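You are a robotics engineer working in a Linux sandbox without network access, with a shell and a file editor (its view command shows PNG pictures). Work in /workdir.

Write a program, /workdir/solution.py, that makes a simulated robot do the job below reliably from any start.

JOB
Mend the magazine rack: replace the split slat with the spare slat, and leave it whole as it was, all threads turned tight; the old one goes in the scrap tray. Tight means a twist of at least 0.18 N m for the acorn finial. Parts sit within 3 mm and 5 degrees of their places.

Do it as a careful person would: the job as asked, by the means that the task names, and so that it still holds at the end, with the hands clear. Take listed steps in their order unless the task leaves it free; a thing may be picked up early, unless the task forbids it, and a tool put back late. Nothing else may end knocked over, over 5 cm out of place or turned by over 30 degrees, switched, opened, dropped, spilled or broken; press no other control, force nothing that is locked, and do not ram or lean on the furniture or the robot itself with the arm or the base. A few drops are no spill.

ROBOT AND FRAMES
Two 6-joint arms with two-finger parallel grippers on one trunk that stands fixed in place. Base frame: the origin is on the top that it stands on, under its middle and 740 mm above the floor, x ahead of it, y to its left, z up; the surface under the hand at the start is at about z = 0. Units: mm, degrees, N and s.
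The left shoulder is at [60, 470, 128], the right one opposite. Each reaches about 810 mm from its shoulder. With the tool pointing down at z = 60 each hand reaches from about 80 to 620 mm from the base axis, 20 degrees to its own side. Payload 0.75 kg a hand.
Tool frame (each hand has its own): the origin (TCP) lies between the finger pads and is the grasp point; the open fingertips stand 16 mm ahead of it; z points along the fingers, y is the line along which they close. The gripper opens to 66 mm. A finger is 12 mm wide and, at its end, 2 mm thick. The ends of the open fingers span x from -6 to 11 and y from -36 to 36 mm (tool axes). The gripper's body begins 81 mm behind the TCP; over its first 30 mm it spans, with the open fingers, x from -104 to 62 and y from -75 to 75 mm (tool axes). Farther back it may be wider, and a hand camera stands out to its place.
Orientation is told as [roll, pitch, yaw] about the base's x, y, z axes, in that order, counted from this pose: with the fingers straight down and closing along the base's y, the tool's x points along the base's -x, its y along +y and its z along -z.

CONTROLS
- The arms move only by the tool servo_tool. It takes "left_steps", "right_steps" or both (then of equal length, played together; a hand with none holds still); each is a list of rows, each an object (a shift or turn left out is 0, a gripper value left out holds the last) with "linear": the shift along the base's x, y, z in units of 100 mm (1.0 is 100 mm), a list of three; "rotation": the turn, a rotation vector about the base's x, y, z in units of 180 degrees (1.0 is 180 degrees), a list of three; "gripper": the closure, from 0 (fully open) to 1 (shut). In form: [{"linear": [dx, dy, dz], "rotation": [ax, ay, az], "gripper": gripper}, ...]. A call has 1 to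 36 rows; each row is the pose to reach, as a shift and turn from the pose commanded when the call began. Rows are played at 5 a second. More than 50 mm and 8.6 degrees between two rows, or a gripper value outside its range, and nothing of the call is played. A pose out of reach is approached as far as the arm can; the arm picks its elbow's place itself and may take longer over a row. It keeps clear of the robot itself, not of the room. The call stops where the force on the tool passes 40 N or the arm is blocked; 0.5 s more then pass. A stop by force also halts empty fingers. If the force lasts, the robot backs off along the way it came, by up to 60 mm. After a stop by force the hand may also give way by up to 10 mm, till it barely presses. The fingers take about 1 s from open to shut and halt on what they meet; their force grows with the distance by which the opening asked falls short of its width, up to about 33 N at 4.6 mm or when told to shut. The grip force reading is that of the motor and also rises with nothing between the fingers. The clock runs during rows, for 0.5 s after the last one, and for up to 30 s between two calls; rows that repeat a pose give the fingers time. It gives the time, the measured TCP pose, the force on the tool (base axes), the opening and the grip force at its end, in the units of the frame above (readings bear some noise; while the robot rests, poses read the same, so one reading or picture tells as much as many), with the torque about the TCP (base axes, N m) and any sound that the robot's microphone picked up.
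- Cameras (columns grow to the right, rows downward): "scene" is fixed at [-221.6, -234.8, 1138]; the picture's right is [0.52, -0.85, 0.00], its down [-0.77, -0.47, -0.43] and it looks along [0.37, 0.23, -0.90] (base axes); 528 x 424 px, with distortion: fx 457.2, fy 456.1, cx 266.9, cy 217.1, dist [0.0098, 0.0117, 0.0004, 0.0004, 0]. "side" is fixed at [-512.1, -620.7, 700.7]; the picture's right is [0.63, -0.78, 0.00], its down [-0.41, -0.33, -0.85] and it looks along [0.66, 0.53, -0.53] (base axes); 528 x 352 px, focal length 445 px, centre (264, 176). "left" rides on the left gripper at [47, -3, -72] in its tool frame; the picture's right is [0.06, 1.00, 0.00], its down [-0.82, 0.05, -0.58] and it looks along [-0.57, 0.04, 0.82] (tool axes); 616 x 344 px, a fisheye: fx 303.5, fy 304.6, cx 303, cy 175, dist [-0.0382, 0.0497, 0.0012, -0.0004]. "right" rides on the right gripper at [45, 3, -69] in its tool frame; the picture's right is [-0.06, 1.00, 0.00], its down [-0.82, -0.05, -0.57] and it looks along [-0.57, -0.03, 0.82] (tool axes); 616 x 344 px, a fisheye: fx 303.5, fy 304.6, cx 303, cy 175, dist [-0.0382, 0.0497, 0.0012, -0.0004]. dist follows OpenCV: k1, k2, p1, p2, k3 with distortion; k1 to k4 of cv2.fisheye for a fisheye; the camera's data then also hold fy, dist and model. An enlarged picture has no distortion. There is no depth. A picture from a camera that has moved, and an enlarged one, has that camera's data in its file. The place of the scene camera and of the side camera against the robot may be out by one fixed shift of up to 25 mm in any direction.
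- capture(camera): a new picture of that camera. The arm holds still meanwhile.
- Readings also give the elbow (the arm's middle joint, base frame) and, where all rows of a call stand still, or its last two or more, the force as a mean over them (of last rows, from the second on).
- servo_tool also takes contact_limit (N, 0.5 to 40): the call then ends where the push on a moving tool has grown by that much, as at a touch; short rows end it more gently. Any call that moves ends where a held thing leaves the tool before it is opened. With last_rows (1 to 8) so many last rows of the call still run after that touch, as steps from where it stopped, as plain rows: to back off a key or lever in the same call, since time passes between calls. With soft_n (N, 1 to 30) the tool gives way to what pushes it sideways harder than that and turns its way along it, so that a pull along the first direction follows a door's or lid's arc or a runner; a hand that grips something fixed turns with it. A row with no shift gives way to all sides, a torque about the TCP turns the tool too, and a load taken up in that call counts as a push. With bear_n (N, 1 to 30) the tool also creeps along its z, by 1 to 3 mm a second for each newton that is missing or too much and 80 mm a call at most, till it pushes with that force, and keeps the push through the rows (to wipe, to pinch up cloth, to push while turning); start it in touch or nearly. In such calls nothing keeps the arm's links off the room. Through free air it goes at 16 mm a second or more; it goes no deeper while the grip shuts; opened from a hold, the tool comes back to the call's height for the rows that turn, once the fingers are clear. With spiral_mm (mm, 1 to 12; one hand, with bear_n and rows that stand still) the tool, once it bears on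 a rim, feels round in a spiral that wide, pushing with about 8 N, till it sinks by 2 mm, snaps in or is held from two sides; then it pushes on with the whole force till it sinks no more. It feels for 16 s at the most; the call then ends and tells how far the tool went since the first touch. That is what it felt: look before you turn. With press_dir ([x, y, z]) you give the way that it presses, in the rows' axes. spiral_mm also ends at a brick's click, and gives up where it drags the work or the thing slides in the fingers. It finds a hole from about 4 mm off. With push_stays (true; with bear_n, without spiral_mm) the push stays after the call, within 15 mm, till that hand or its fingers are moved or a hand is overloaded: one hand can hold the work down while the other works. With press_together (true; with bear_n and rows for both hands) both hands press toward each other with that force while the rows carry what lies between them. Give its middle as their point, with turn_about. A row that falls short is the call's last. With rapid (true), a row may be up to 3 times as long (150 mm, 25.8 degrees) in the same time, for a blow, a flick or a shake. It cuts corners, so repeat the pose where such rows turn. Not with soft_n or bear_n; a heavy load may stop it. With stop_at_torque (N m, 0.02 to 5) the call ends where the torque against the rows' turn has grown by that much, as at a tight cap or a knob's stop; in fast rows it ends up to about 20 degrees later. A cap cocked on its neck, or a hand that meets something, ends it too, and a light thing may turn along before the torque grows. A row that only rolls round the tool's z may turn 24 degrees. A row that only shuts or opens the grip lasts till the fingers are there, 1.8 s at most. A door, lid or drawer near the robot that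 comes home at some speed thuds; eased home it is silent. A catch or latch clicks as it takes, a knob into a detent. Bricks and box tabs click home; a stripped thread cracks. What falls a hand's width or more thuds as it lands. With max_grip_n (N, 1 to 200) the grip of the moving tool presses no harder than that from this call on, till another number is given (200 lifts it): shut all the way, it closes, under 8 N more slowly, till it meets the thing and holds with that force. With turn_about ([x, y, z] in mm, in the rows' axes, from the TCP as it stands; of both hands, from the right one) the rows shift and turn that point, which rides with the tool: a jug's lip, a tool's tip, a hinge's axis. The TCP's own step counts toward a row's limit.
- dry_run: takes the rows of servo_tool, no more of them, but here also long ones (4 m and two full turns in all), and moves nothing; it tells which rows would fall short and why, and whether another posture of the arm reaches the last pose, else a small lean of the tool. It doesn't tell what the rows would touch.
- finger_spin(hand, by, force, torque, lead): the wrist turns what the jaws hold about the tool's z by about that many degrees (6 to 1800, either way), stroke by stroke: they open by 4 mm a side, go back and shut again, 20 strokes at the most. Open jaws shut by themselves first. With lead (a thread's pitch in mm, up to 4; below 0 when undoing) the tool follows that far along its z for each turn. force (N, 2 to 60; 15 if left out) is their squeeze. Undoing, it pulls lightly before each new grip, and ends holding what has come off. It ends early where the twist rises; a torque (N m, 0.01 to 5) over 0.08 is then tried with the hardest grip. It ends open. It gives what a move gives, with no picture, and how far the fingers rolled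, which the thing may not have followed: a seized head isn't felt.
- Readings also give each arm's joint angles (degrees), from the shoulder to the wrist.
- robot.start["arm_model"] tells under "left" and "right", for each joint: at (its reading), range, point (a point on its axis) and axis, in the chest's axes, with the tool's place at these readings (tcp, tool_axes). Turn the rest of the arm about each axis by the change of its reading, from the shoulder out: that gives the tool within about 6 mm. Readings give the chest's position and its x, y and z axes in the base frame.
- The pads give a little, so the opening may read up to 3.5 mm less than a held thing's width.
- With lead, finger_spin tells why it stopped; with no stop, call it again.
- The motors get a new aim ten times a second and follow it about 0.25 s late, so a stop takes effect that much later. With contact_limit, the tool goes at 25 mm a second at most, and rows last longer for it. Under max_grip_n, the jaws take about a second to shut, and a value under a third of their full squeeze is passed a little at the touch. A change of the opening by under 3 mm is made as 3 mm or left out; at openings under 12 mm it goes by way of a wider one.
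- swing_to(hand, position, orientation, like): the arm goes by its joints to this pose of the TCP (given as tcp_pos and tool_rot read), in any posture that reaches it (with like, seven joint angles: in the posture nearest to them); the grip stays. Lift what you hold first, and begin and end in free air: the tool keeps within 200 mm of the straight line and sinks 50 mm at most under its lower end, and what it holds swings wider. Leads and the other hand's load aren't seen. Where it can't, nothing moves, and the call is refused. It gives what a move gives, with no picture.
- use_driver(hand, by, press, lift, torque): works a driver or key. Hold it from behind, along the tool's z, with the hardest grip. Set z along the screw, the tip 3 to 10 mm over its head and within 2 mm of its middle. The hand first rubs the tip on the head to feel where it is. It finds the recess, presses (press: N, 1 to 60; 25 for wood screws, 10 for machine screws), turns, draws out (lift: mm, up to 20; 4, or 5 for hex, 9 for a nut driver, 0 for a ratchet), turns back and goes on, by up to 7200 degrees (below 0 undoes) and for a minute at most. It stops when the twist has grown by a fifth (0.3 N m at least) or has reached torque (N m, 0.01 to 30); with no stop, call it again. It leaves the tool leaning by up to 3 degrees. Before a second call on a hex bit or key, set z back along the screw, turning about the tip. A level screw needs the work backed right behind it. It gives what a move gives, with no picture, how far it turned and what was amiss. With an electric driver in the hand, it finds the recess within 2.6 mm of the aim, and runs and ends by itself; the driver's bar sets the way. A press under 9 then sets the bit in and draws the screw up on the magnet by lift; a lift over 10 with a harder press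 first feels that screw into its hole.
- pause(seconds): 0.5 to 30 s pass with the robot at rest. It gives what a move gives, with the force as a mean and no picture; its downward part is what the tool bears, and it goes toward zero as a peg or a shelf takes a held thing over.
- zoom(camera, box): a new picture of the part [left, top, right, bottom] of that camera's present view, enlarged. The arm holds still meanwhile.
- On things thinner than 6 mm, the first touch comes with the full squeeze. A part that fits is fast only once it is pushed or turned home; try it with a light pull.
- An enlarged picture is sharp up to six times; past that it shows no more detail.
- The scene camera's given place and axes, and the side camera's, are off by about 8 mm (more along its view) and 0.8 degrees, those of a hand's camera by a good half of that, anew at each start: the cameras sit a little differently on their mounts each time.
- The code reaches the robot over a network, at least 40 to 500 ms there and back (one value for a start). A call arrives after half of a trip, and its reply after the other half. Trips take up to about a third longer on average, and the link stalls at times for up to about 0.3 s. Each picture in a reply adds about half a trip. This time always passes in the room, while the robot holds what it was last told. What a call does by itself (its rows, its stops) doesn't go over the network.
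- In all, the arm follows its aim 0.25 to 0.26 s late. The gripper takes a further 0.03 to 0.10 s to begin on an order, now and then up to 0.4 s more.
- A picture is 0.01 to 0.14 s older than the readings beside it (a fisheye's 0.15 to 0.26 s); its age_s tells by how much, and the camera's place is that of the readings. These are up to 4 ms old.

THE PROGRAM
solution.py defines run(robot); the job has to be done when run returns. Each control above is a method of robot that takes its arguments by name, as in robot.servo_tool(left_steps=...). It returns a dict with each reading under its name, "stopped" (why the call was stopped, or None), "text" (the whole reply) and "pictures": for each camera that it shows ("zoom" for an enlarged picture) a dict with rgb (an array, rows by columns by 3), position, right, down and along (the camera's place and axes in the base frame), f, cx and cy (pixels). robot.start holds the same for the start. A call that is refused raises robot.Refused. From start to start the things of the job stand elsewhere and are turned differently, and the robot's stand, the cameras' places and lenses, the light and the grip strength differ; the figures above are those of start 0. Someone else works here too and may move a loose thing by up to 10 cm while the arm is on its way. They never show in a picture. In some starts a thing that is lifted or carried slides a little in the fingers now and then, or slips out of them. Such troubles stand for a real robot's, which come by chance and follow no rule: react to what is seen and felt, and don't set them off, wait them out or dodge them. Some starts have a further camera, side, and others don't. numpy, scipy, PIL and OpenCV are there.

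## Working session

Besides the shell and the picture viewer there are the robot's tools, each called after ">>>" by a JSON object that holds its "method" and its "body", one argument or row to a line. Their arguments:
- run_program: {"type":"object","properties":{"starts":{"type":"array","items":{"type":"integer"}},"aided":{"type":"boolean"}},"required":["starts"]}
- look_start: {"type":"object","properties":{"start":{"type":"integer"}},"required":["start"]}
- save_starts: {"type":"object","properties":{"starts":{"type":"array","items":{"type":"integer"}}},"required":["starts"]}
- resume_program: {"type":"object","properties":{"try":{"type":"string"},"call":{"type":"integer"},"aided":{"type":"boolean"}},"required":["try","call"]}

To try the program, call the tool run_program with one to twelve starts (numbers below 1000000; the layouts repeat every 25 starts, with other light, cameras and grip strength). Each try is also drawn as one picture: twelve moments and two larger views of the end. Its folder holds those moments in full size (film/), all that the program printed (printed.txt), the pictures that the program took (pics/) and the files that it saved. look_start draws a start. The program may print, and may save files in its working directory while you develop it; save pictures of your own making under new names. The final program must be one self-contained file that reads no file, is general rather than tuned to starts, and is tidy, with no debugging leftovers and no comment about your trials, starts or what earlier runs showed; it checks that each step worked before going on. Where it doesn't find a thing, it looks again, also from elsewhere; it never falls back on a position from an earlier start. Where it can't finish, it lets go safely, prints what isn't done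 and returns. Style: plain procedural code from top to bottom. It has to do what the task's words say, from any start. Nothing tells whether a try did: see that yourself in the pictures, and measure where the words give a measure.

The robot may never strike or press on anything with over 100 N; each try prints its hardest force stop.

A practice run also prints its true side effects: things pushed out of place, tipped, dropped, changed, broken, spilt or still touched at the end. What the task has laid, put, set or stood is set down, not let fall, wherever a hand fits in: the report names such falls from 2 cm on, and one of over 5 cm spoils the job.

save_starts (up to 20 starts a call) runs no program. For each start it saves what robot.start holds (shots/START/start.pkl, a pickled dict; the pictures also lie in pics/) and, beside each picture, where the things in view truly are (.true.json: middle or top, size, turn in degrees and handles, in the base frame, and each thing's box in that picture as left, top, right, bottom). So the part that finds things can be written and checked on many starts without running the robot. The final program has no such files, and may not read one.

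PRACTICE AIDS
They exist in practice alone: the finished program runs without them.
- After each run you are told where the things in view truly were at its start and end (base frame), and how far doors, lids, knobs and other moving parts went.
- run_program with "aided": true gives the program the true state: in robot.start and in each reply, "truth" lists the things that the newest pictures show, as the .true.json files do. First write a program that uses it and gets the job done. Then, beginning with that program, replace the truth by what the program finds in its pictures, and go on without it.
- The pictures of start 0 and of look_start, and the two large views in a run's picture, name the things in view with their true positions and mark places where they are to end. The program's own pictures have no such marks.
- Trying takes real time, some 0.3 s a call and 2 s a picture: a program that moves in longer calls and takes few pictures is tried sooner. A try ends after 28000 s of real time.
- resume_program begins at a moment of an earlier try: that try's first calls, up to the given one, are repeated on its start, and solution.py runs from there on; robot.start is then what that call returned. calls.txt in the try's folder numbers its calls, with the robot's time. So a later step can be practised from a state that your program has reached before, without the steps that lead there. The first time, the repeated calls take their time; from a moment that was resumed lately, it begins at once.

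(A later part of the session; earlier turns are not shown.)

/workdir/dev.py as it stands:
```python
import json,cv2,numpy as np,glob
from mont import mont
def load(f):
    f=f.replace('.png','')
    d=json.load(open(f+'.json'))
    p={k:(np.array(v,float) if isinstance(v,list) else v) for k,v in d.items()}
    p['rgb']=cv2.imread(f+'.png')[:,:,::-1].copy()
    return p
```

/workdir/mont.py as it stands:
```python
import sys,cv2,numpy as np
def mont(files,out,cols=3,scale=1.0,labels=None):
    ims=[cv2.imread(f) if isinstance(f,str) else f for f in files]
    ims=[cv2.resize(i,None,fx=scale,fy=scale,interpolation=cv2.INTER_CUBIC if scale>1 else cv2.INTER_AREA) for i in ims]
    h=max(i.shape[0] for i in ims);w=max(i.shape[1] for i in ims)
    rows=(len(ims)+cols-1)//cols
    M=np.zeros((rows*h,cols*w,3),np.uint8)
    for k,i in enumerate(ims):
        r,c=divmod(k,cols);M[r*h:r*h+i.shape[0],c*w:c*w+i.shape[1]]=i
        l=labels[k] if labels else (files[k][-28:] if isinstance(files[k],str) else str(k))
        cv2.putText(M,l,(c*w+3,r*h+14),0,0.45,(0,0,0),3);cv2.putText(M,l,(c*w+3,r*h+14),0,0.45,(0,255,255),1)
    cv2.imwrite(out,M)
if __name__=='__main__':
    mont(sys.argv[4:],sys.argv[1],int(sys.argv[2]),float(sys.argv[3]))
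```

View /workdir/v/a.png

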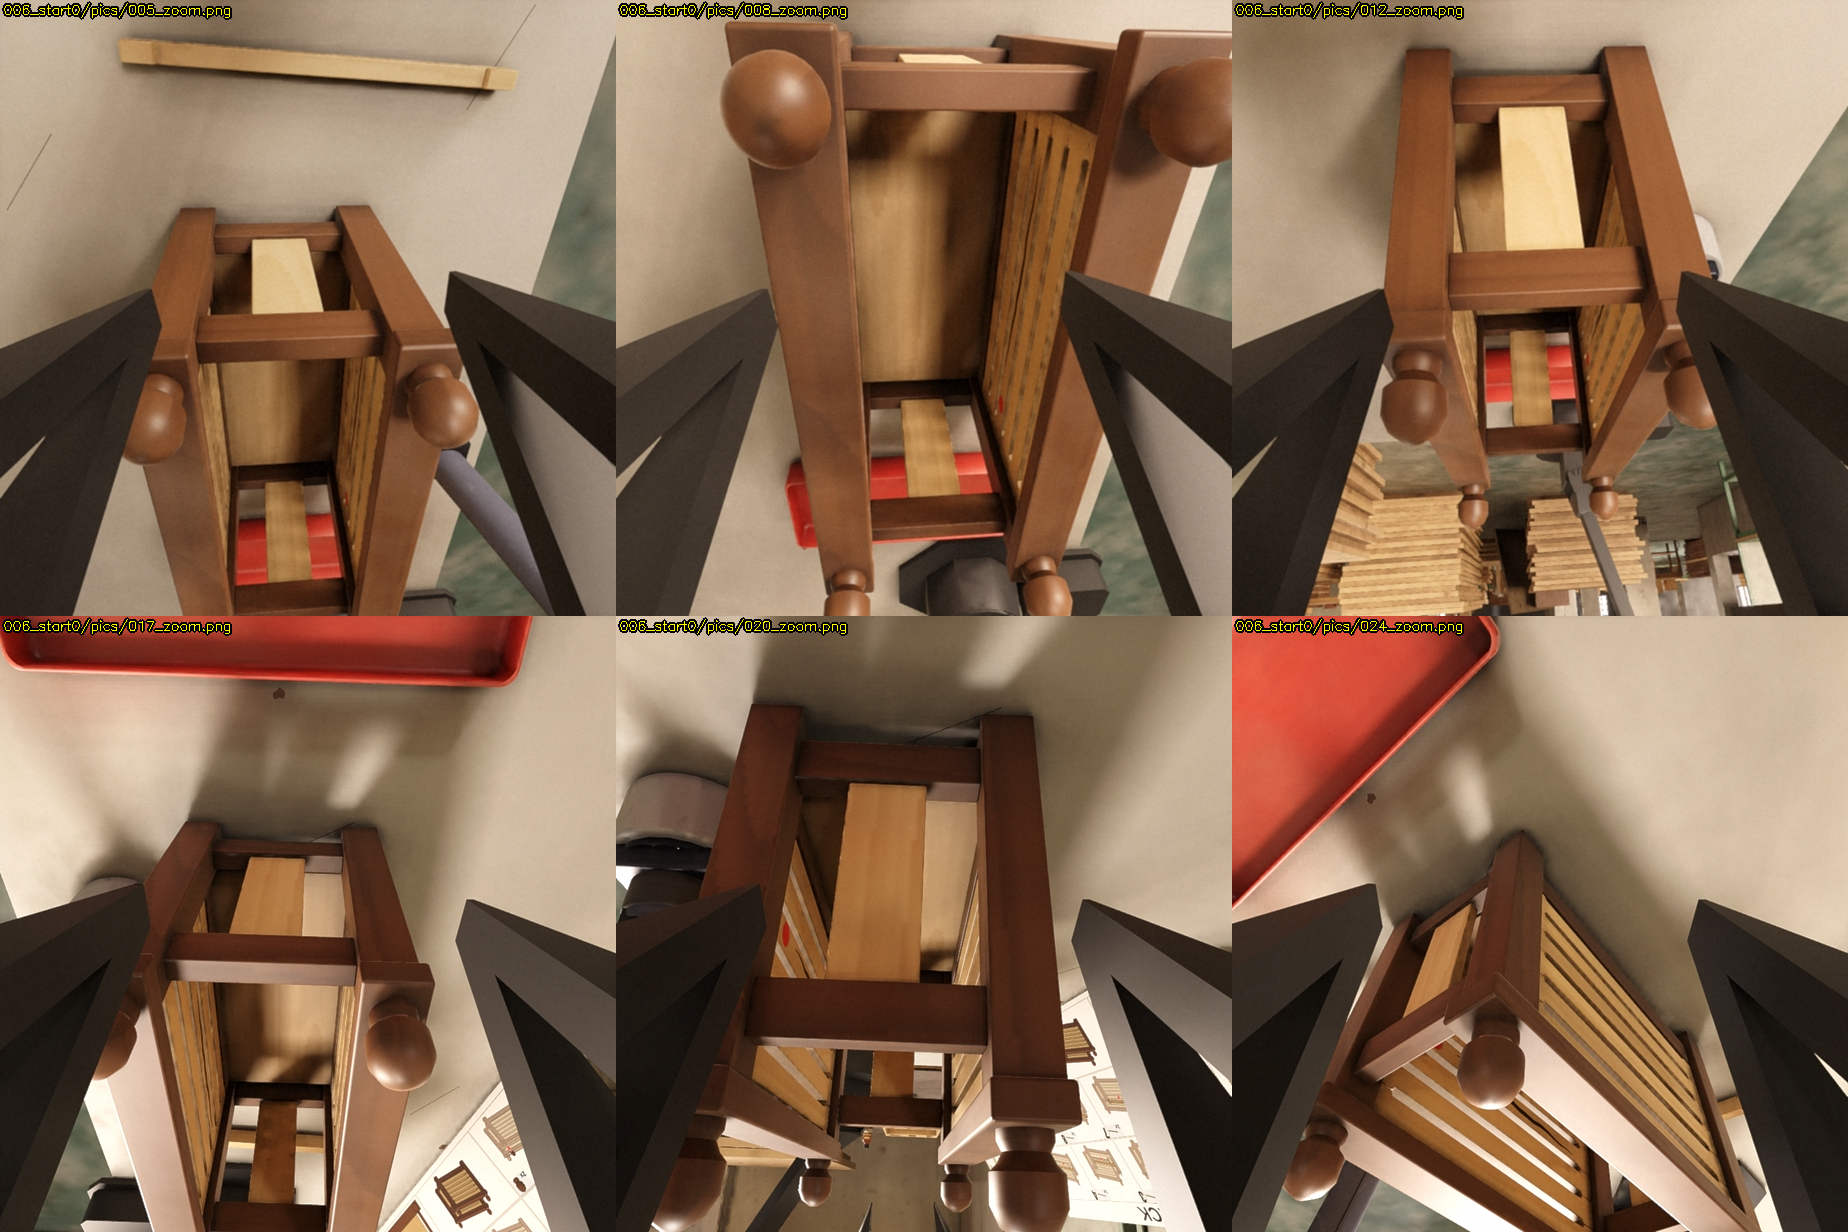

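```bash
mkdir -p /workdir/src; cd /workdir; cat > src/a_geom.py <<'E'
import cv2
import numpy as np
from scipy.ndimage import gaussian_filter1d
from scipy.optimize import least_squares
from scipy.spatial import ConvexHull
from scipy.spatial.transform import Rotation

# ---------------------------------------------------------------- poses (4 x 4, mm and degrees)

X, Y, Z = np.eye(3)
FINGERS_DOWN = np.diag([-1.0, 1.0, -1.0])


def turn(vector):
    return Rotation.from_rotvec(np.asarray(vector, float), degrees=True).as_matrix()


def turn_of(matrix):
    return Rotation.from_matrix(matrix[:3, :3]).as_rotvec(degrees=True)


def pose(place=(0, 0, 0), axes=None):
    result = np.eye(4)
    result[:3, 3] = place
    if axes is not None:
        result[:3, :3] = axes
    return result


def shift(x=0.0, y=0.0, z=0.0):
    return pose((x, y, z))


def spin(vector, about=(0, 0, 0)):
    axes = turn(vector)
    return pose(about - axes @ np.asarray(about, float), axes)


def inverse(frame):
    return pose(-frame[:3, :3].T @ frame[:3, 3], frame[:3, :3].T)


def carry(frame, points):
    return np.asarray(points, float) @ frame[:3, :3].T + frame[:3, 3]


def nudged(frame, step):
    """The frame shifted by step[:3] and turned by step[3:], in its own axes."""
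    return frame @ pose(step[:3], turn(step[3:]))


def offset(frame, other):
    """The step that nudges frame into other."""
    between = inverse(frame) @ other
    return np.r_[between[:3, 3], turn_of(between)]


def heading(frame):
    return np.degrees(np.arctan2(frame[1, 0], frame[0, 0]))


def upright(x, y, z, yaw):
    return pose((x, y, z), turn(Z * yaw))


def unit(vectors):
    return vectors / np.maximum(np.linalg.norm(vectors, axis=-1, keepdims=True), 1e-9)


def wrapped(angle, period=360.0):
    return (angle + period / 2) % period - period / 2


# ---------------------------------------------------------------- cameras

def stated_pose(picture):
    axes = np.column_stack([picture["right"], picture["down"], picture["along"]])
    return pose(picture["position"], Rotation.from_matrix(axes).as_matrix())


def project(picture, points):
    """Pixels of points that are given in the camera's axes."""
    x, y, z = np.moveaxis(np.asarray(points, float), -1, 0)
    k = picture.get("dist", np.zeros(5))
    if picture.get("model") == "fisheye":
        radius = np.maximum(np.hypot(x, y), 1e-9)
        a = np.minimum(np.arctan2(radius, z), 1.6)
        scale = a * (1 + k[0] * a ** 2 + k[1] * a ** 4 + k[2] * a ** 6 + k[3] * a ** 8) / radius
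        u, v = x * scale, y * scale
    else:
        x, y = np.clip(np.array([x, y]) / np.maximum(z, 1e-3), -3, 3)
        r2 = x * x + y * y
        scale = 1 + k[0] * r2 + k[1] * r2 ** 2
        u = x * scale + 2 * k[2] * x * y + k[3] * (r2 + 2 * x * x)
        v = y * scale + k[2] * (r2 + 2 * y * y) + 2 * k[3] * x * y
    f = picture["f"]
    return np.stack([f * u + picture["cx"] - 0.5, picture.get("fy", f) * v + picture["cy"] - 0.5], -1)


def inside(picture, pixels, margin=0):
    rows, columns = picture["rgb"].shape[:2]
    return np.all((pixels >= margin) & (pixels <= np.array([columns, rows]) - 1 - margin), axis=-1)


def sample(image, pixels):
    flat = np.asarray(pixels, np.float32).reshape(-1, 2)
    grid = np.resize(flat, (len(flat) // 512 + 1, 512, 2))
    values = cv2.remap(image, grid, None, cv2.INTER_LINEAR, borderMode=cv2.BORDER_REPLICATE)
    return values.reshape((-1,) + image.shape[2:])[:len(flat)].reshape(pixels.shape[:-1] + image.shape[2:])


def shades(picture):
    """Brightness, redness and yellowness, on a scale that the light's strength does not change."""
    if "shades" not in picture:
        r, g, b = np.moveaxis(np.log(picture["rgb"].astype(np.float32) + 14), -1, 0)
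        picture["shades"] = np.dstack([0.3 * r + 0.5 * g + 0.2 * b, r - g, g - b])
    return picture["shades"]

E
cat > src/b_fit.py <<'E'

# ---------------------------------------------------------------- convex solids and their outlines

AIR, WALNUT, ASH, STEEL, RED, ROBOT = range(6)


def solid(corners, stuff, bevel=0.0):
    corners = np.asarray(corners, float)
    hull = ConvexHull(corners)
    planes, face = np.unique(hull.equations.round(4) + 0.0, axis=0, return_inverse=True)
    ends, faces = [], []
    for facet, neighbours in enumerate(hull.neighbors):
        for k, other in enumerate(neighbours):
            if face[facet] < face[other]:
                ends.append(corners[np.delete(hull.simplices[facet], k)])
                faces.append((face[facet], face[other]))
    return {"planes": planes, "ends": np.array(ends), "faces": np.array(faces), "stuff": stuff, "bevel": bevel}


def block(xs, ys, zs, stuff, bevel=0.0):
    return solid([(x, y, z) for x in xs for y in ys for z in zs], stuff, bevel)


def lathed(profile, stuff, sides=20):
    angles = np.arange(sides) * 2 * np.pi / sides
    return solid([(r * np.cos(a), r * np.sin(a), z) for r, z in profile for a in angles], stuff)


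def placed(solids, frame):
    result = []
    for part in solids:
        planes = part["planes"] @ inverse(frame)
        result.append(dict(part, planes=planes, ends=carry(frame, part["ends"])))
    return result


def cast(solids, rays):
    """Distance, stuff and face normal of what each ray from the origin meets first."""
    distance = np.full(len(rays), 1e6)
    stuff = np.full(len(rays), AIR)
    normal = np.zeros((len(rays), 3))
    for part in solids:
        planes = part["planes"]
        rate = rays @ planes[:, :3].T
        reach = -planes[:, 3] / np.where(np.abs(rate) < 1e-9, 1e-9, rate)
        entries = np.where(rate < -1e-9, reach, -1e9)
        entry = entries.max(1)
        hit = (entry < np.where(rate >= -1e-9, reach, 1e9).min(1)) & (entry > 0) & (entry < distance)
        distance[hit], stuff[hit] = entry[hit], part["stuff"]
        normal[hit] = planes[entries[hit].argmax(1), :3]
    return distance, stuff, normal


def outline(picture, solids, others, spacing):
    """Points on the edges of solids (camera's axes) that should show, and the stuff on each side."""
    points, tangents, owners = [], [], []
    for number, part in enumerate(solids):
        facing = part["planes"][part["faces"], 3] > 0
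        normals = part["planes"][part["faces"], :3]
        sharp = np.sum(normals[:, 0] * normals[:, 1], 1) < 0.6
        rim = facing[:, 0] != facing[:, 1]
        keep = rim | (facing[:, 0] & sharp)
        start, span = part["ends"][keep, 0], np.diff(part["ends"][keep], axis=1)[:, 0]
        angle = np.linalg.norm(unit(start + span) - unit(start), axis=1)
        count = np.clip(np.round(angle * picture["f"] / spacing), 1, 150).astype(int)
        edge = np.repeat(np.arange(len(count)), count)
        share = (np.arange(len(edge)) - np.repeat(np.cumsum(count) - count, count) + 0.5) / count[edge]
        near, far = (np.linalg.norm(p, axis=1)[edge] for p in (start, start + span))
        share = share * near / (share * near + (1 - share) * far)
        point, tangent = start[edge] + span[edge] * share[:, None], unit(span)[edge]
        both = normals[keep].sum(1)[edge]
        outward = unit(np.cross(point, tangent))
        outward *= np.sign(np.sum(outward * both, 1))[:, None]
        rounding = np.where(rim[keep][edge, None], outward, unit(both)) - both
        points.append(point + part["bevel"] * rounding)
        tangents.append(tangent)
        owners.append(np.column_stack([point, np.full(len(edge), number)]))
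    points, tangents, owners = np.vstack(points), np.vstack(tangents), np.vstack(owners)
    keep = inside(picture, project(picture, points), 4) & (points[:, 2] > 15)
    points, tangents, owners = points[keep], tangents[keep], owners[keep]
    corners = owners[:, :3]
    depth = np.linalg.norm(corners, axis=1)
    across = unit(np.cross(corners, tangents))
    gap = across * (depth * 1.2 / picture["f"])[:, None]
    scene = solids + others
    seen = cast(scene, unit(corners))[0] > depth - 0.6
    (d0, s0, n0), (d1, s1, n1) = (cast(scene, unit(corners + sign * gap)) for sign in (-1, 1))
    flush = (s0 == s1) & (np.sum(n0 * n1, 1) > 0.9)
    fingers = np.array([part["stuff"] == ROBOT for part in solids])[owners[:, 3].astype(int)]
    keep = seen & ~flush & (fingers | ((s0 != ROBOT) & (s1 != ROBOT))) & (np.minimum(d0, d1) < depth + 30)
    return {"points": points[keep], "tangents": tangents[keep], "across": across[keep],
            "before": s0[keep], "behind": s1[keep], "owner": owners[keep, 3].astype(int)}


# ---------------------------------------------------------------- fitting outlines to a picture

# Typical brightness, redness and yellowness of each stuff, against the bench.
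LOOKS = np.array([[0, 0, 0], [-0.7, 0.35, 0.15], [0.0, 0.12, 0.35], [0, 0, -0.1], [-0.5, 1.0, -0.05], [-1.2, 0, -0.1]])
CHANNEL_WEIGHT = np.array([1.0, 2.5, 2.0])


def edge_evidence(picture, edges, reach):
    """Looks across each expected edge; gives its pixel, its normal, and the places and strengths of steps."""
    points = edges["points"]
    pixels = project(picture, points)
    along = unit(project(picture, points + 0.2 * edges["tangents"]) - pixels)
    normal = along[:, ::-1] * [1, -1]
    normal *= np.sign(np.sum(normal * (project(picture, points + 0.2 * edges["across"]) - pixels), 1))[:, None]
    steps = np.arange(-reach - 3, reach + 4)
    line = pixels[:, None] + steps[:, None] * normal[:, None]
    rows = np.array([sample(shades(picture), line + k * along[:, None]) for k in (-2, 0, 2)]) * CHANNEL_WEIGHT
    slope = gaussian_filter1d(rows.mean(0), 0.9, axis=1, order=1)
    size = np.linalg.norm(slope, axis=2)
    askew = np.linalg.norm(gaussian_filter1d(rows[2] - rows[0], 0.9, axis=1), axis=2) / 4
    expected = unit((LOOKS[edges["behind"]] - LOOKS[edges["before"]]) * CHANNEL_WEIGHT)
    agreement = np.einsum("nsc,nc->ns", unit(slope), expected)
    trust = np.where((edges["before"] == edges["behind"])[:, None], 0.35, np.clip(0.55 + 0.6 * agreement, 0.15, 1))
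    strength = trust * size ** 2 / (size ** 2 + 0.05 ** 2) * np.exp(-(askew / (0.4 * size + 1e-6)) ** 2)
    left, middle, right = size[:, 2:-4], size[:, 3:-3], size[:, 4:-2]
    left, right = size[:, 2:-4], size[:, 4:-2]
    peak = (middle >= left) & (middle > right) & inside(picture, line[:, 3:-3], 2)
    place = steps[3:-3] + 0.5 * (left - right) / np.minimum(left - 2 * middle + right, -1e-6)
    strength = np.where(peak, strength[:, 3:-3], 0)
    best = np.argsort(-strength, axis=1)[:, :2 + reach // 3]
    return pixels, normal, np.take_along_axis(place, best, 1), np.take_along_axis(strength, best, 1)


def support(moves, places, strengths, blur):
    """How well edges that are moved by so many pixels meet a step, and the steps that they meet."""
    match = strengths * np.exp(-0.5 * ((places - moves[..., None]) / blur) ** 2)
    best = match.argmax(-1)[..., None]
    return np.take_along_axis(match, best, -1)[..., 0], np.take_along_axis(np.broadcast_to(places, match.shape), best, -1)[..., 0]


def settle(slopes, places, strengths, guesses, centre, blurs, worth):
    """Climbs from each guess to the nearest best fit; gives the best of them and its information."""
    for blur in blurs:
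        weight, target = support(guesses @ slopes.T, places, strengths, blur)
        weight = weight * worth / blur ** 2
        information = np.einsum("gn,ni,nj->gij", weight, slopes, slopes, optimize=True) + np.eye(len(centre))
        guesses = np.linalg.solve(information, ((weight * target) @ slopes + centre)[..., None])[..., 0]
    scores = support(guesses @ slopes.T, places, strengths, blurs[-1])[0].sum(1) * worth
    best = np.argmax(scores - 0.5 * np.sum((guesses - centre) ** 2, 1))
    return guesses[best], information[best]


def fit(picture, solids, guess, freedom, others=(), spacing=6.0, worth=0.25):
    """Fits the pose of solids in the camera's axes.

    The columns of freedom are the steps (see nudged) by which the guess may well be wrong.
    Gives the pose, the share of the outline that was found, and the covariance of the step."""
    random = np.random.default_rng(0)
    state = np.zeros(freedom.shape[1])
    spread = np.eye(len(state))
    result = {"pose": guess, "share": 0.0, "count": 0, "cover": freedom @ freedom.T}
    for stage in range(5):
        frame = nudged(guess, freedom @ state)
        edges = outline(picture, placed(solids, frame), list(others), spacing)
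        if len(edges["points"]) < 8:
            return result
        own = carry(inverse(frame), edges["points"])
        flow = np.stack([project(picture, carry(nudged(guess, freedom @ (state + step)), own))
                         for step in 0.01 * np.eye(len(state))], -1)
        flow = (flow - project(picture, edges["points"])[..., None]) / 0.01
        doubt = np.percentile(np.linalg.norm(flow @ spread, axis=(1, 2)), 70)
        reach = int(np.clip(2.5 * doubt + 2, 4, 60))
        pixels, normal, places, strengths = edge_evidence(picture, edges, reach)
        slopes = np.einsum("nc,nck->nk", normal, flow)
        guesses = np.zeros((1, len(state)))
        if doubt > 1.5:
            trials = np.vstack([guesses, random.normal(size=(2500, len(state))) @ spread.T])
            few = random.permutation(len(slopes))[:250]
            grid = np.arange(-reach, reach + 1.0)
            blur = max(1.5, doubt / 6)
            table = support(np.repeat(grid[:, None], len(few), 1), places[few], strengths[few], blur)[0]
            index = np.clip(np.round(trials @ slopes[few].T).astype(int) + reach, 0, 2 * reach)
            rank = np.argsort(-table[index, np.arange(len(few))].sum(1))
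            guesses = np.vstack([guesses, trials[rank[:24]]])
        blurs = np.geomspace(max(1.2, doubt / 5), 0.8, 12)
        step, information = settle(slopes, places, strengths, guesses, -state, blurs, worth)
        state = state + step
        spread = spread * min(0.35, 4 / max(doubt, 1e-3))
        if doubt <= 1.5 and np.abs(slopes @ step).max() < 1.5:
            break
    match = support(slopes @ step, places, strengths, 0.9)[0]
    ideal = np.where(edges["before"] == edges["behind"], 0.35, 1.0)
    return {"pose": nudged(guess, freedom @ state), "share": match.sum() / ideal.sum(), "count": match.sum(),
            "cover": freedom @ np.linalg.inv(information) @ freedom.T,
            "edges": edges, "pixels": pixels + normal * (slopes @ step)[:, None], "match": match / ideal,
            "miss": support(slopes @ step, places, strengths, 2.0)[1] - slopes @ step, "normal": normal}


def freedom_about(frame, pivot, shifts, turns):
    """Steps of frame for shifts along, and turns about, the axes of pivot (both in the same axes)."""
    steps = np.diag(np.r_[np.broadcast_to(shifts, 3), np.broadcast_to(turns, 3)].astype(float))
    steps = steps[np.diag(steps) > 0]
    between = inverse(pivot) @ frame
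    return np.column_stack([offset(frame, nudged(pivot, 0.01 * step) @ between) / 0.01 for step in steps])

E
cat >> dev.py <<'E'
def src(*names):
    import glob
    g={}
    for f in sorted(glob.glob('/workdir/src/*.py')):
        if not names or f.split('/')[-1][0] in names: exec(compile(open(f).read(),f,'exec'),g)
    return g
def draw(pic,fits,scale=1):
    im=pic['rgb'][:,:,::-1].copy()
    im=cv2.resize(im,None,fx=scale,fy=scale,interpolation=cv2.INTER_CUBIC)
    for r in fits:
        if 'pixels' not in r: continue
        for p,m in zip(r['pixels'],r.get('match',np.ones(len(r['pixels'])))):
            q=((p+0.5)*scale-0.5)*16
            cv2.circle(im,(int(q[0]),int(q[1])),14,(0,255,0) if m>0.35 else (255,0,255),-1,cv2.LINE_AA,4)
    return im
np.set_printoptions(precision=2,suppress=True,linewidth=200)
E
cat > t1.py <<'E'
from dev import *
globals().update(src('a','b'))
def model(q):
    S=[]
    for x in (0,q['W']):
        for y in(-136,136): S.append(block((x-14,x+14),(y-14,y+14),(0,196),WALNUT,1))
        S.append(block((x-16,x+16),(-156,156),(196,212),WALNUT,1))
        S.append(block((x-q['lw'],x+q['lw']),(-122,122),(q['l0'],44),WALNUT,1))
    for y in (-136,136):
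        S.append(block((14,q['W']-14),(y-q['cw'],y+q['cw']),(q['c0'],q['c1']),WALNUT,1))
        S.append(block((14,q['W']-14),(y-q['cw'],y+q['cw']),(q['d0'],q['d1']),WALNUT,1))
        S.append(block((q['W']/2-q['pw'],q['W']/2+q['pw']),(y-q['pt'],y+q['pt']),(q['d1'],q['c0']),ASH,1))
    for x in (0,q['W']): S.append(block((x-6,x+6),(-122,122),(44,193),ASH))
    S.append(block((8,q['W']-8),(-122,122),(30,36),ASH))
    return S
q=dict(W=124,lw=8,l0=22,cw=8,c0=164,c1=186,d0=22,d1=44,pw=20,pt=4)
if __name__=='__main__':
    Tr=shift(78,-50,0)
    ims=[]
    import time
    for f in ['runs/003_start0/pics/001_zoom','runs/003_start0/pics/004_zoom','runs/003_start0/pics/006_zoom']+sorted(glob.glob('runs/006_start0/pics/*zoom.png'))[:6]:
        p=load(f);C=stated_pose(p);G=inverse(C)@Tr
        fr=freedom_about(G,np.eye(4),8,0.8) if '003_' in f else freedom_about(G,shift(0,0,80),5,3)
        t=time.time();r=fit(p,model(q),G,fr)
        print(f,r['share'],r['count'],offset(C,Tr@inverse(r['pose'])),time.time()-t)
        ims.append(draw(p,[r]))
    mont(ims,'v/a.png',3)
E
python3 t1.py
```

```text
runs/003_start0/pics/001_zoom 0.5010523492366269 242.30891609083278 [ -7.02   1.06 -21.96   0.12   0.2    0.35] 0.15090060234069824
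runs/003_start0/pics/004_zoom 0.4713338011438506 178.30557697271865 [ -2.47  -6.43 -29.47  -0.33  -0.12   0.09] 0.12031364440917969
runs/003_start0/pics/006_zoom 0.5472795926002472 369.2769051070168 [ -9.21   2.72 -12.97  -0.3   -0.15  -0.8 ] 0.16959190368652344
runs/006_start0/pics/005_zoom.png 0.39993632135589136 281.43518933814073 [ -5.29  -1.5  -22.14   0.38   5.83  -1.13] 0.19619250297546387
runs/006_start0/pics/008_zoom.png 0.3175322939404523 282.7148779098817 [ -8.36  -4.98 -20.03  -0.43   5.86  -1.38] 0.22585296630859375
runs/006_start0/pics/012_zoom.png 0.3926172362864302 288.1614205724254 [ -3.69  -5.31 -18.48  -2.88   4.58  -0.54] 0.20453381538391113
runs/006_start0/pics/017_zoom.png 0.4411529596563551 306.3366151853729 [ 2.7   2.95 -6.12  0.57 -1.47  1.13] 0.18147063255310059
runs/006_start0/pics/020_zoom.png 0.3823111456548885 277.2329272716423 [ 3.62  4.57 -7.29 -0.13 -1.37  0.59] 0.20232319831848145
runs/006_start0/pics/024_zoom.png 0.5363854502020177 299.30308121272583 [ 3.77 -5.29 -4.41 -0.79 -1.66  1.14] 0.1608428955078125
```

View /workdir/v/a.png

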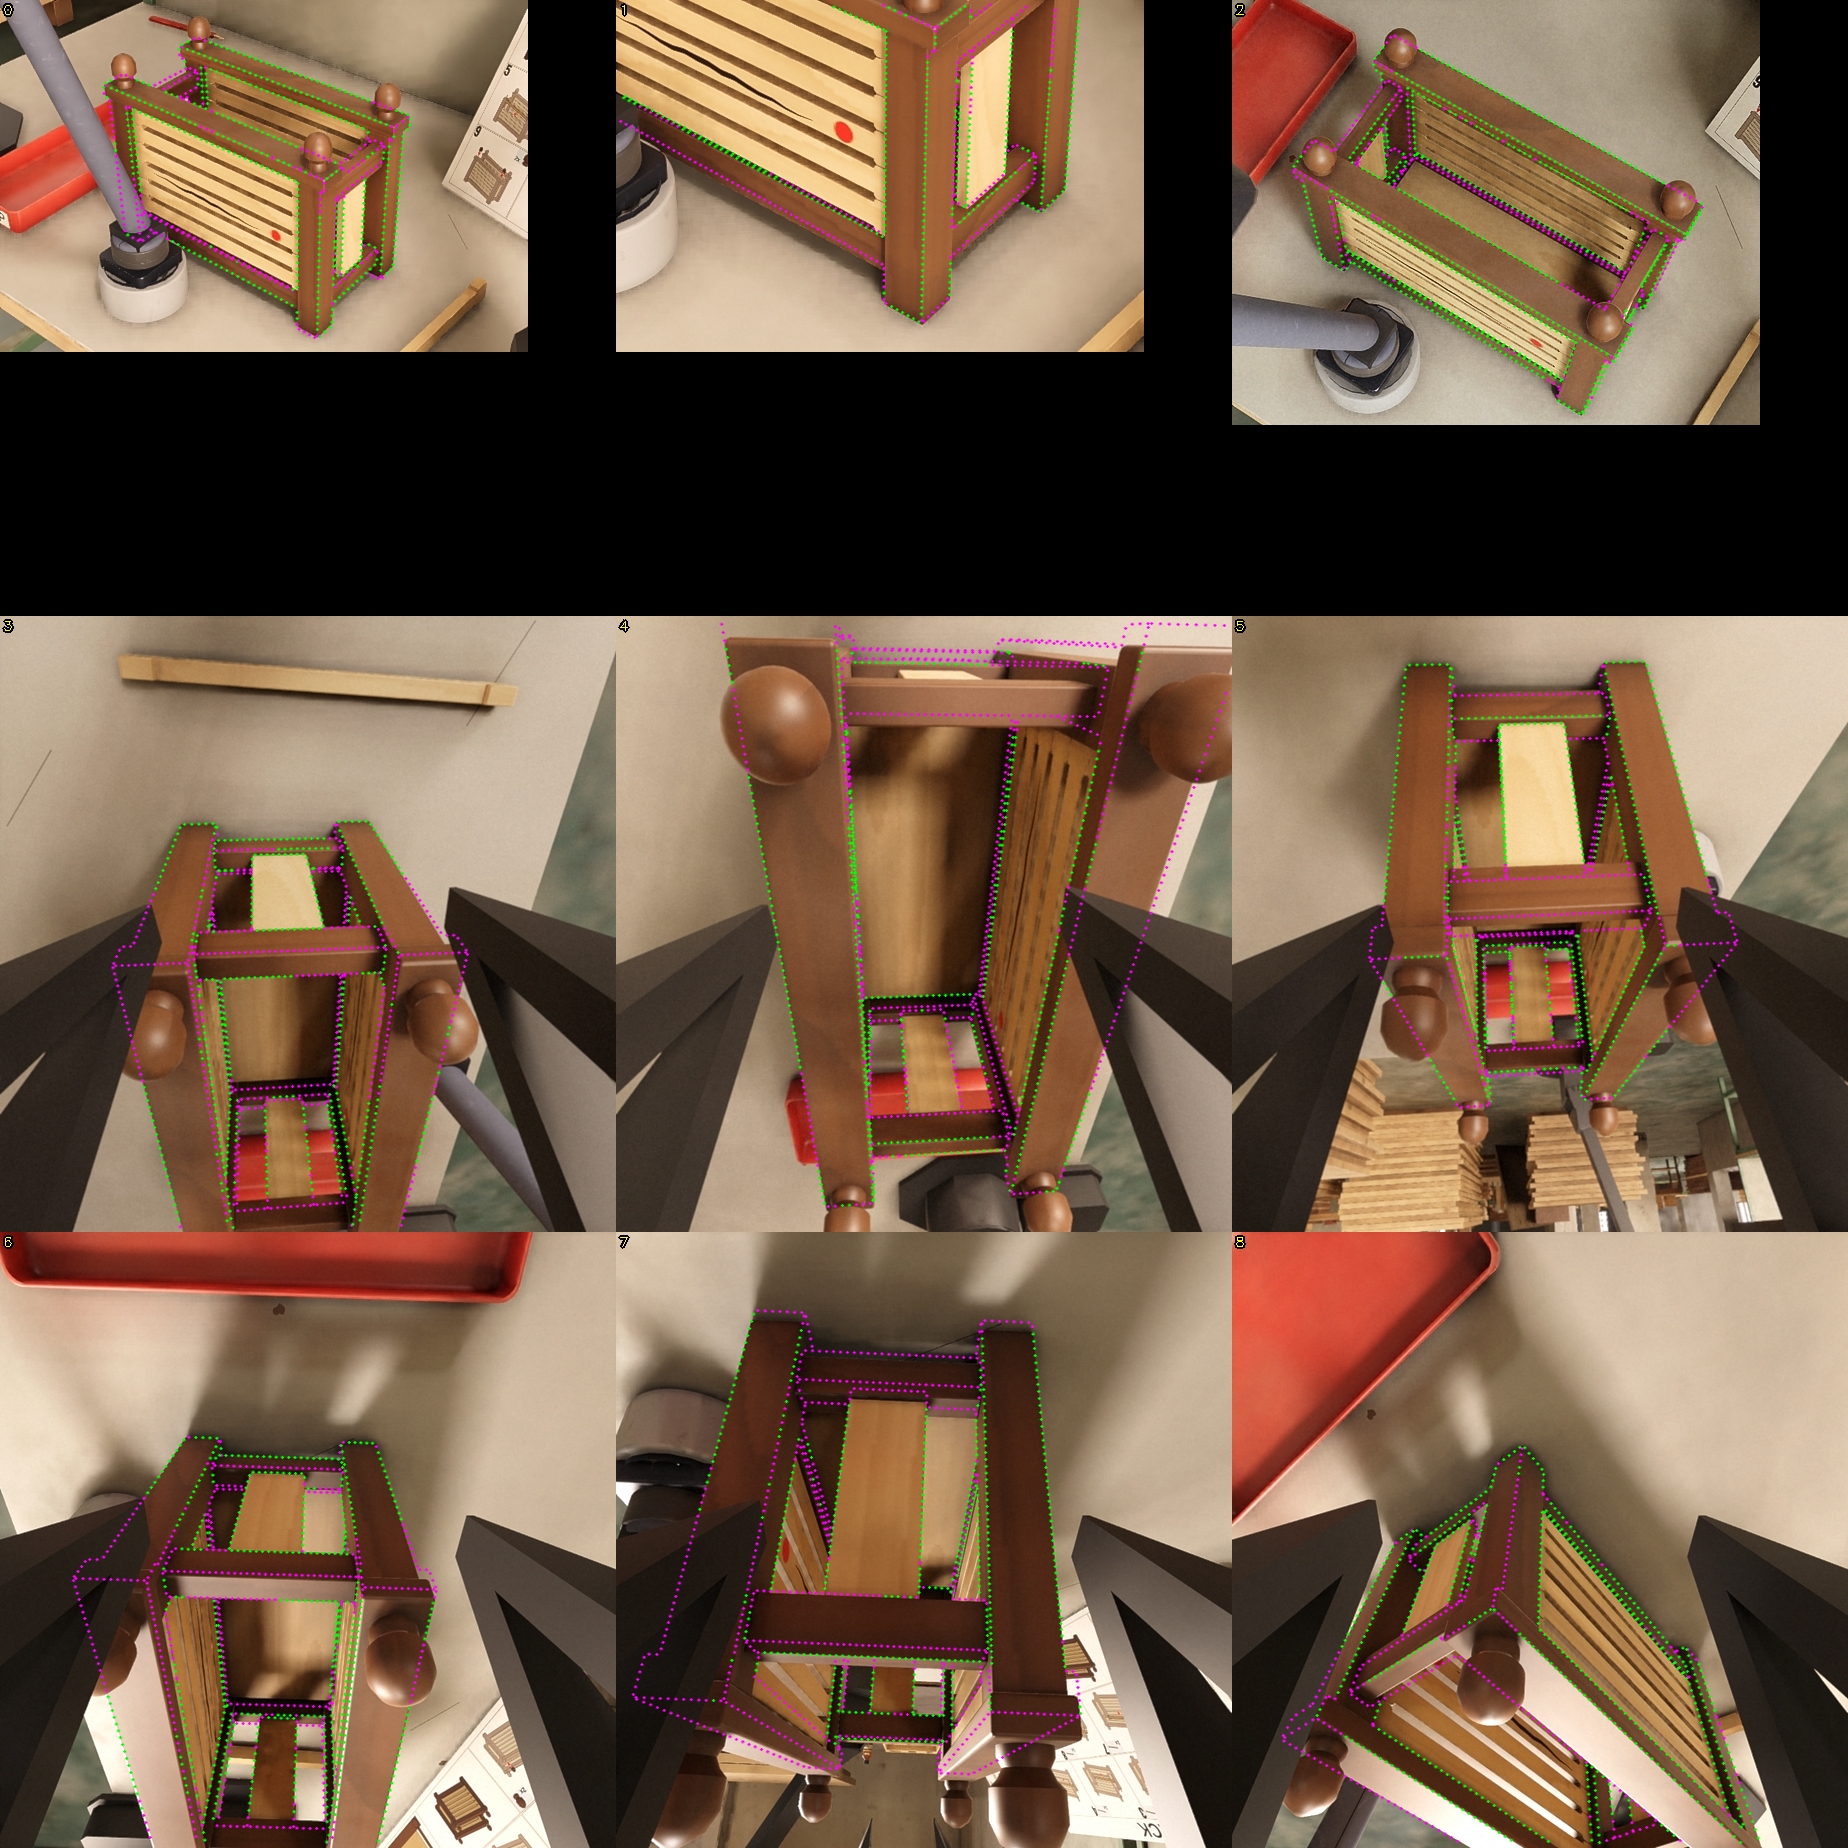

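```bash
cd /workdir; cat > ba.py <<'E'
from dev import *
globals().update(src('a','b'))
def bundle(boxes,q,free,pics,poses,iters=(6,5,4,3,2,2,1.5,1.2,1,1),others=None,rigid=None):
    """boxes(q)-> list of (lo,hi,stuff,bevel)"""
    for blur in iters:
        B=boxes(q); S=[block(*zip(lo,hi),st,bv) for lo,hi,st,bv in B]
        lo=np.array([b[0] for b in B],float);hi=np.array([b[1] for b in B],float)
        dl=[];dh=[]
        for k in free:
            B2=boxes(dict(q,**{k:q[k]+0.01}))
            dl.append((np.array([b[0] for b in B2])-lo)/0.01);dh.append((np.array([b[1] for b in B2])-hi)/0.01)
        n=len(free)+6*len(pics);H=np.eye(n)*0.3;g=np.zeros(n);tot=0;cnt=0
        for i,(p,T) in enumerate(zip(pics,poses)):
            e=outline(p,placed(S,T),others[i] if others else [],4.)
            px,nr,pl,stg=edge_evidence(p,e,int(2.5*blur+2))
            w,t=support(np.zeros(len(px)),pl,stg,blur); tot+=support(np.zeros(len(px)),pl,stg,1)[0].sum();cnt+=len(px)
            own=carry(inverse(T),e['points']);o=e['owner'];fr=(own-lo[o])/(hi[o]-lo[o])
            J=np.zeros((len(px),n))
            for j in range(len(free)):
                d=dl[j][o]*(1-fr)+dh[j][o]*fr
                J[:,j]=np.sum(nr*(project(p,carry(T,own+0.01*d))-px),1)/0.01
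            for j in range(6):
                J[:,len(free)+6*i+j]=np.sum(nr*(project(p,carry(nudged(T,0.01*np.eye(6)[j]),own))-px),1)/0.01
            H+=J.T@(J*w[:,None]);g+=J.T@(w*t)
        d=np.linalg.solve(H,g)
        for j,k in enumerate(free): q[k]+=d[j]
        for i in range(len(pics)): poses[i]=nudged(poses[i],d[len(free)+6*i:][:6])
    sd=np.sqrt(np.diag(np.linalg.inv(H)))
    print('score',tot,cnt,{k:(round(float(q[k]),2),round(float(sd[j]),2)) for j,k in enumerate(free)})
    return q,poses
E
cat > t2.py <<'E'
from ba import *
import pickle
def boxes(q):
    S=[]
    def add(xs,ys,zs,st,bv=0): S.append((*zip(xs,ys,zs),st,bv))
    W=q['W'];P=q['P'];px=q['px'];py=q['py'];bv=q['bv']
    for x in (0,W):
        for y in(-P,P): add((x-px,x+px),(y-py,y+py),(0,196),WALNUT,bv)
        add((x-q['rw'],x+q['rw']),(-156,156),(196,q['rt']),WALNUT,bv)
        add((x-q['lw'],x+q['lw']),(-P+py,P-py),(q['l0'],q['l1']),WALNUT,bv)
    for y in (-P,P):
        add((px,W-px),(y-q['cw'],y+q['cw']),(q['c0'],q['c1']),WALNUT,bv)
        add((px,W-px),(y-q['cw'],y+q['cw']),(q['d0'],q['d1']),WALNUT,bv)
        add((W/2-q['pw'],W/2+q['pw']),(y-q['pt'],y+q['pt']),(q['d1'],q['c0']),ASH,0.5)
    for x in (0,W): add((x-6,x+6),(-P+py,P-py),(q['l1'],193),ASH)
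    add((q['lw'],W-q['lw']),(-q['fl'],q['fl']),(q['f1']-6,q['f1']),ASH)
    return S
q=dict(W=120,P=136,px=14,py=14,rw=16,rt=212,lw=8,l0=22,l1=44,cw=8,c0=164,c1=186,d0=22,d1=44,pw=20,pt=4,fl=122,f1=36,bv=1)
Tr=shift(78,-50,0)
fs=['runs/003_start0/pics/00%d_zoom'%k for k in (1,2,3,4,6)]+sorted(glob.glob('runs/006_start0/pics/*zoom.png'))[:7]
pics=[load(f) for f in fs]
free=[k for k in q if k not in('bv',)]
for rep in range(3):
    S=[block(*zip(lo,hi),st,bv) for lo,hi,st,bv in boxes(q)]
    poses=[]
    for f,p in zip(fs,pics):
        G=inverse(stated_pose(p))@Tr
        poses.append(fit(p,S,G,freedom_about(G,np.eye(4),8,0.8) if '003_' in f else freedom_about(G,shift(0,0,80),5,3))['pose'])
    q,poses=bundle(boxes,q,free,pics,poses,iters=(6,6,5,5,4,4,3,3,2,2,1.5,1.2,1,1))
S=[block(*zip(lo,hi),st,bv) for lo,hi,st,bv in boxes(q)]
ims=[]
for f,p,T in zip(fs,pics,poses):
    r=fit(p,S,T,freedom_about(T,np.eye(4),0.1,0.01)); print(f,r['share'],offset(stated_pose(p),Tr@inverse(T)));ims.append(draw(p,[r]))
mont([ims[k] for k in (5,6,7,8,9,10)],'v/a.png',3)
E
python3 t2.py
```

```text
score 6556.910895232825 14011 {'W': (123.77, 0.06), 'P': (136.45, 0.06), 'px': (13.89, 0.02), 'py': (13.71, 0.04), 'rw': (15.75, 0.02), 'rt': (211.06, 0.05), 'lw': (6.39, 0.05), 'l0': (16.96, 0.19), 'l1': (47.44, 0.13), 'cw': (6.76, 0.04), 'c0': (155.27, 0.08), 'c1': (181.31, 0.07), 'd0': (17.33, 0.15), 'd1': (43.61, 0.11), 'pw': (20.07, 0.05), 'pt': (4.01, 0.06), 'fl': (126.27, 0.33), 'f1': (24.22, 0.27)}
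score 6679.261960763448 13993 {'W': (123.8, 0.06), 'P': (136.35, 0.06), 'px': (13.88, 0.02), 'py': (13.7, 0.04), 'rw': (15.76, 0.02), 'rt': (210.99, 0.05), 'lw': (6.38, 0.05), 'l0': (16.99, 0.19), 'l1': (47.48, 0.13), 'cw': (7.02, 0.04), 'c0': (155.56, 0.08), 'c1': (181.15, 0.07), 'd0': (17.76, 0.15), 'd1': (43.57, 0.11), 'pw': (20.05, 0.04), 'pt': (3.99, 0.06), 'fl': (126.44, 0.32), 'f1': (24.15, 0.26)}
score 6732.992048666109 14060 {'W': (123.78, 0.06), 'P': (136.18, 0.06), 'px': (13.88, 0.02), 'py': (13.71, 0.04), 'rw': (15.75, 0.02), 'rt': (210.99, 0.05), 'lw': (6.38, 0.05), 'l0': (17.05, 0.19), 'l1': (47.53, 0.13), 'cw': (7.04, 0.04), 'c0': (155.58, 0.08), 'c1': (181.11, 0.07), 'd0': (17.77, 0.15), 'd1': (43.57, 0.11), 'pw': (20.05, 0.04), 'pt': (4.0, 0.06), 'fl': (126.35, 0.32), 'f1': (24.19, 0.27)}
runs/003_start0/pics/001_zoom 0.7082658722040508 [ -3.17  -3.24 -23.5   -0.16  -0.01   0.47]
runs/003_start0/pics/002_zoom 0.7157674787968865 [ -4.89  -3.37 -21.53  -0.18   0.11   0.46]
runs/003_start0/pics/003_zoom 0.7118221142306677 [ -0.67  -2.2  -23.1   -0.11  -0.14   0.45]
runs/003_start0/pics/004_zoom 0.7622522711479799 [ -4.09  -5.04 -22.57  -0.27   0.05   0.48]
runs/003_start0/pics/006_zoom 0.7124345984386515 [ -7.91   8.4  -10.74  -0.01  -0.21  -0.89]
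runs/006_start0/pics/005_zoom.png 0.6044413519975628 [ -6.22  -9.78 -20.79  -0.71   5.98  -1.13]
runs/006_start0/pics/008_zoom.png 0.41385403823798517 [ -8.05   3.38 -13.49  -0.19   6.01  -1.13]
runs/006_start0/pics/012_zoom.png 0.5848953604943555 [ -3.46  -4.71 -17.74  -2.72   4.57  -0.54]
runs/006_start0/pics/017_zoom.png 0.6181088108094657 [ 4.54 -4.95 -3.39 -0.37 -1.78  0.97]
runs/006_start0/pics/020_zoom.png 0.5690506925288727 [ 3.68 -4.77 -3.32 -0.48 -1.36  0.62]
runs/006_start0/pics/024_zoom.png 0.6518707125392992 [ 2.5  -6.48 -3.31 -0.98 -1.54  1.1 ]
runs/006_start0/pics/030_zoom.png 0.536111394338166 [-10.79 -10.15 -23.17  -0.45   6.02  -1.43]
```

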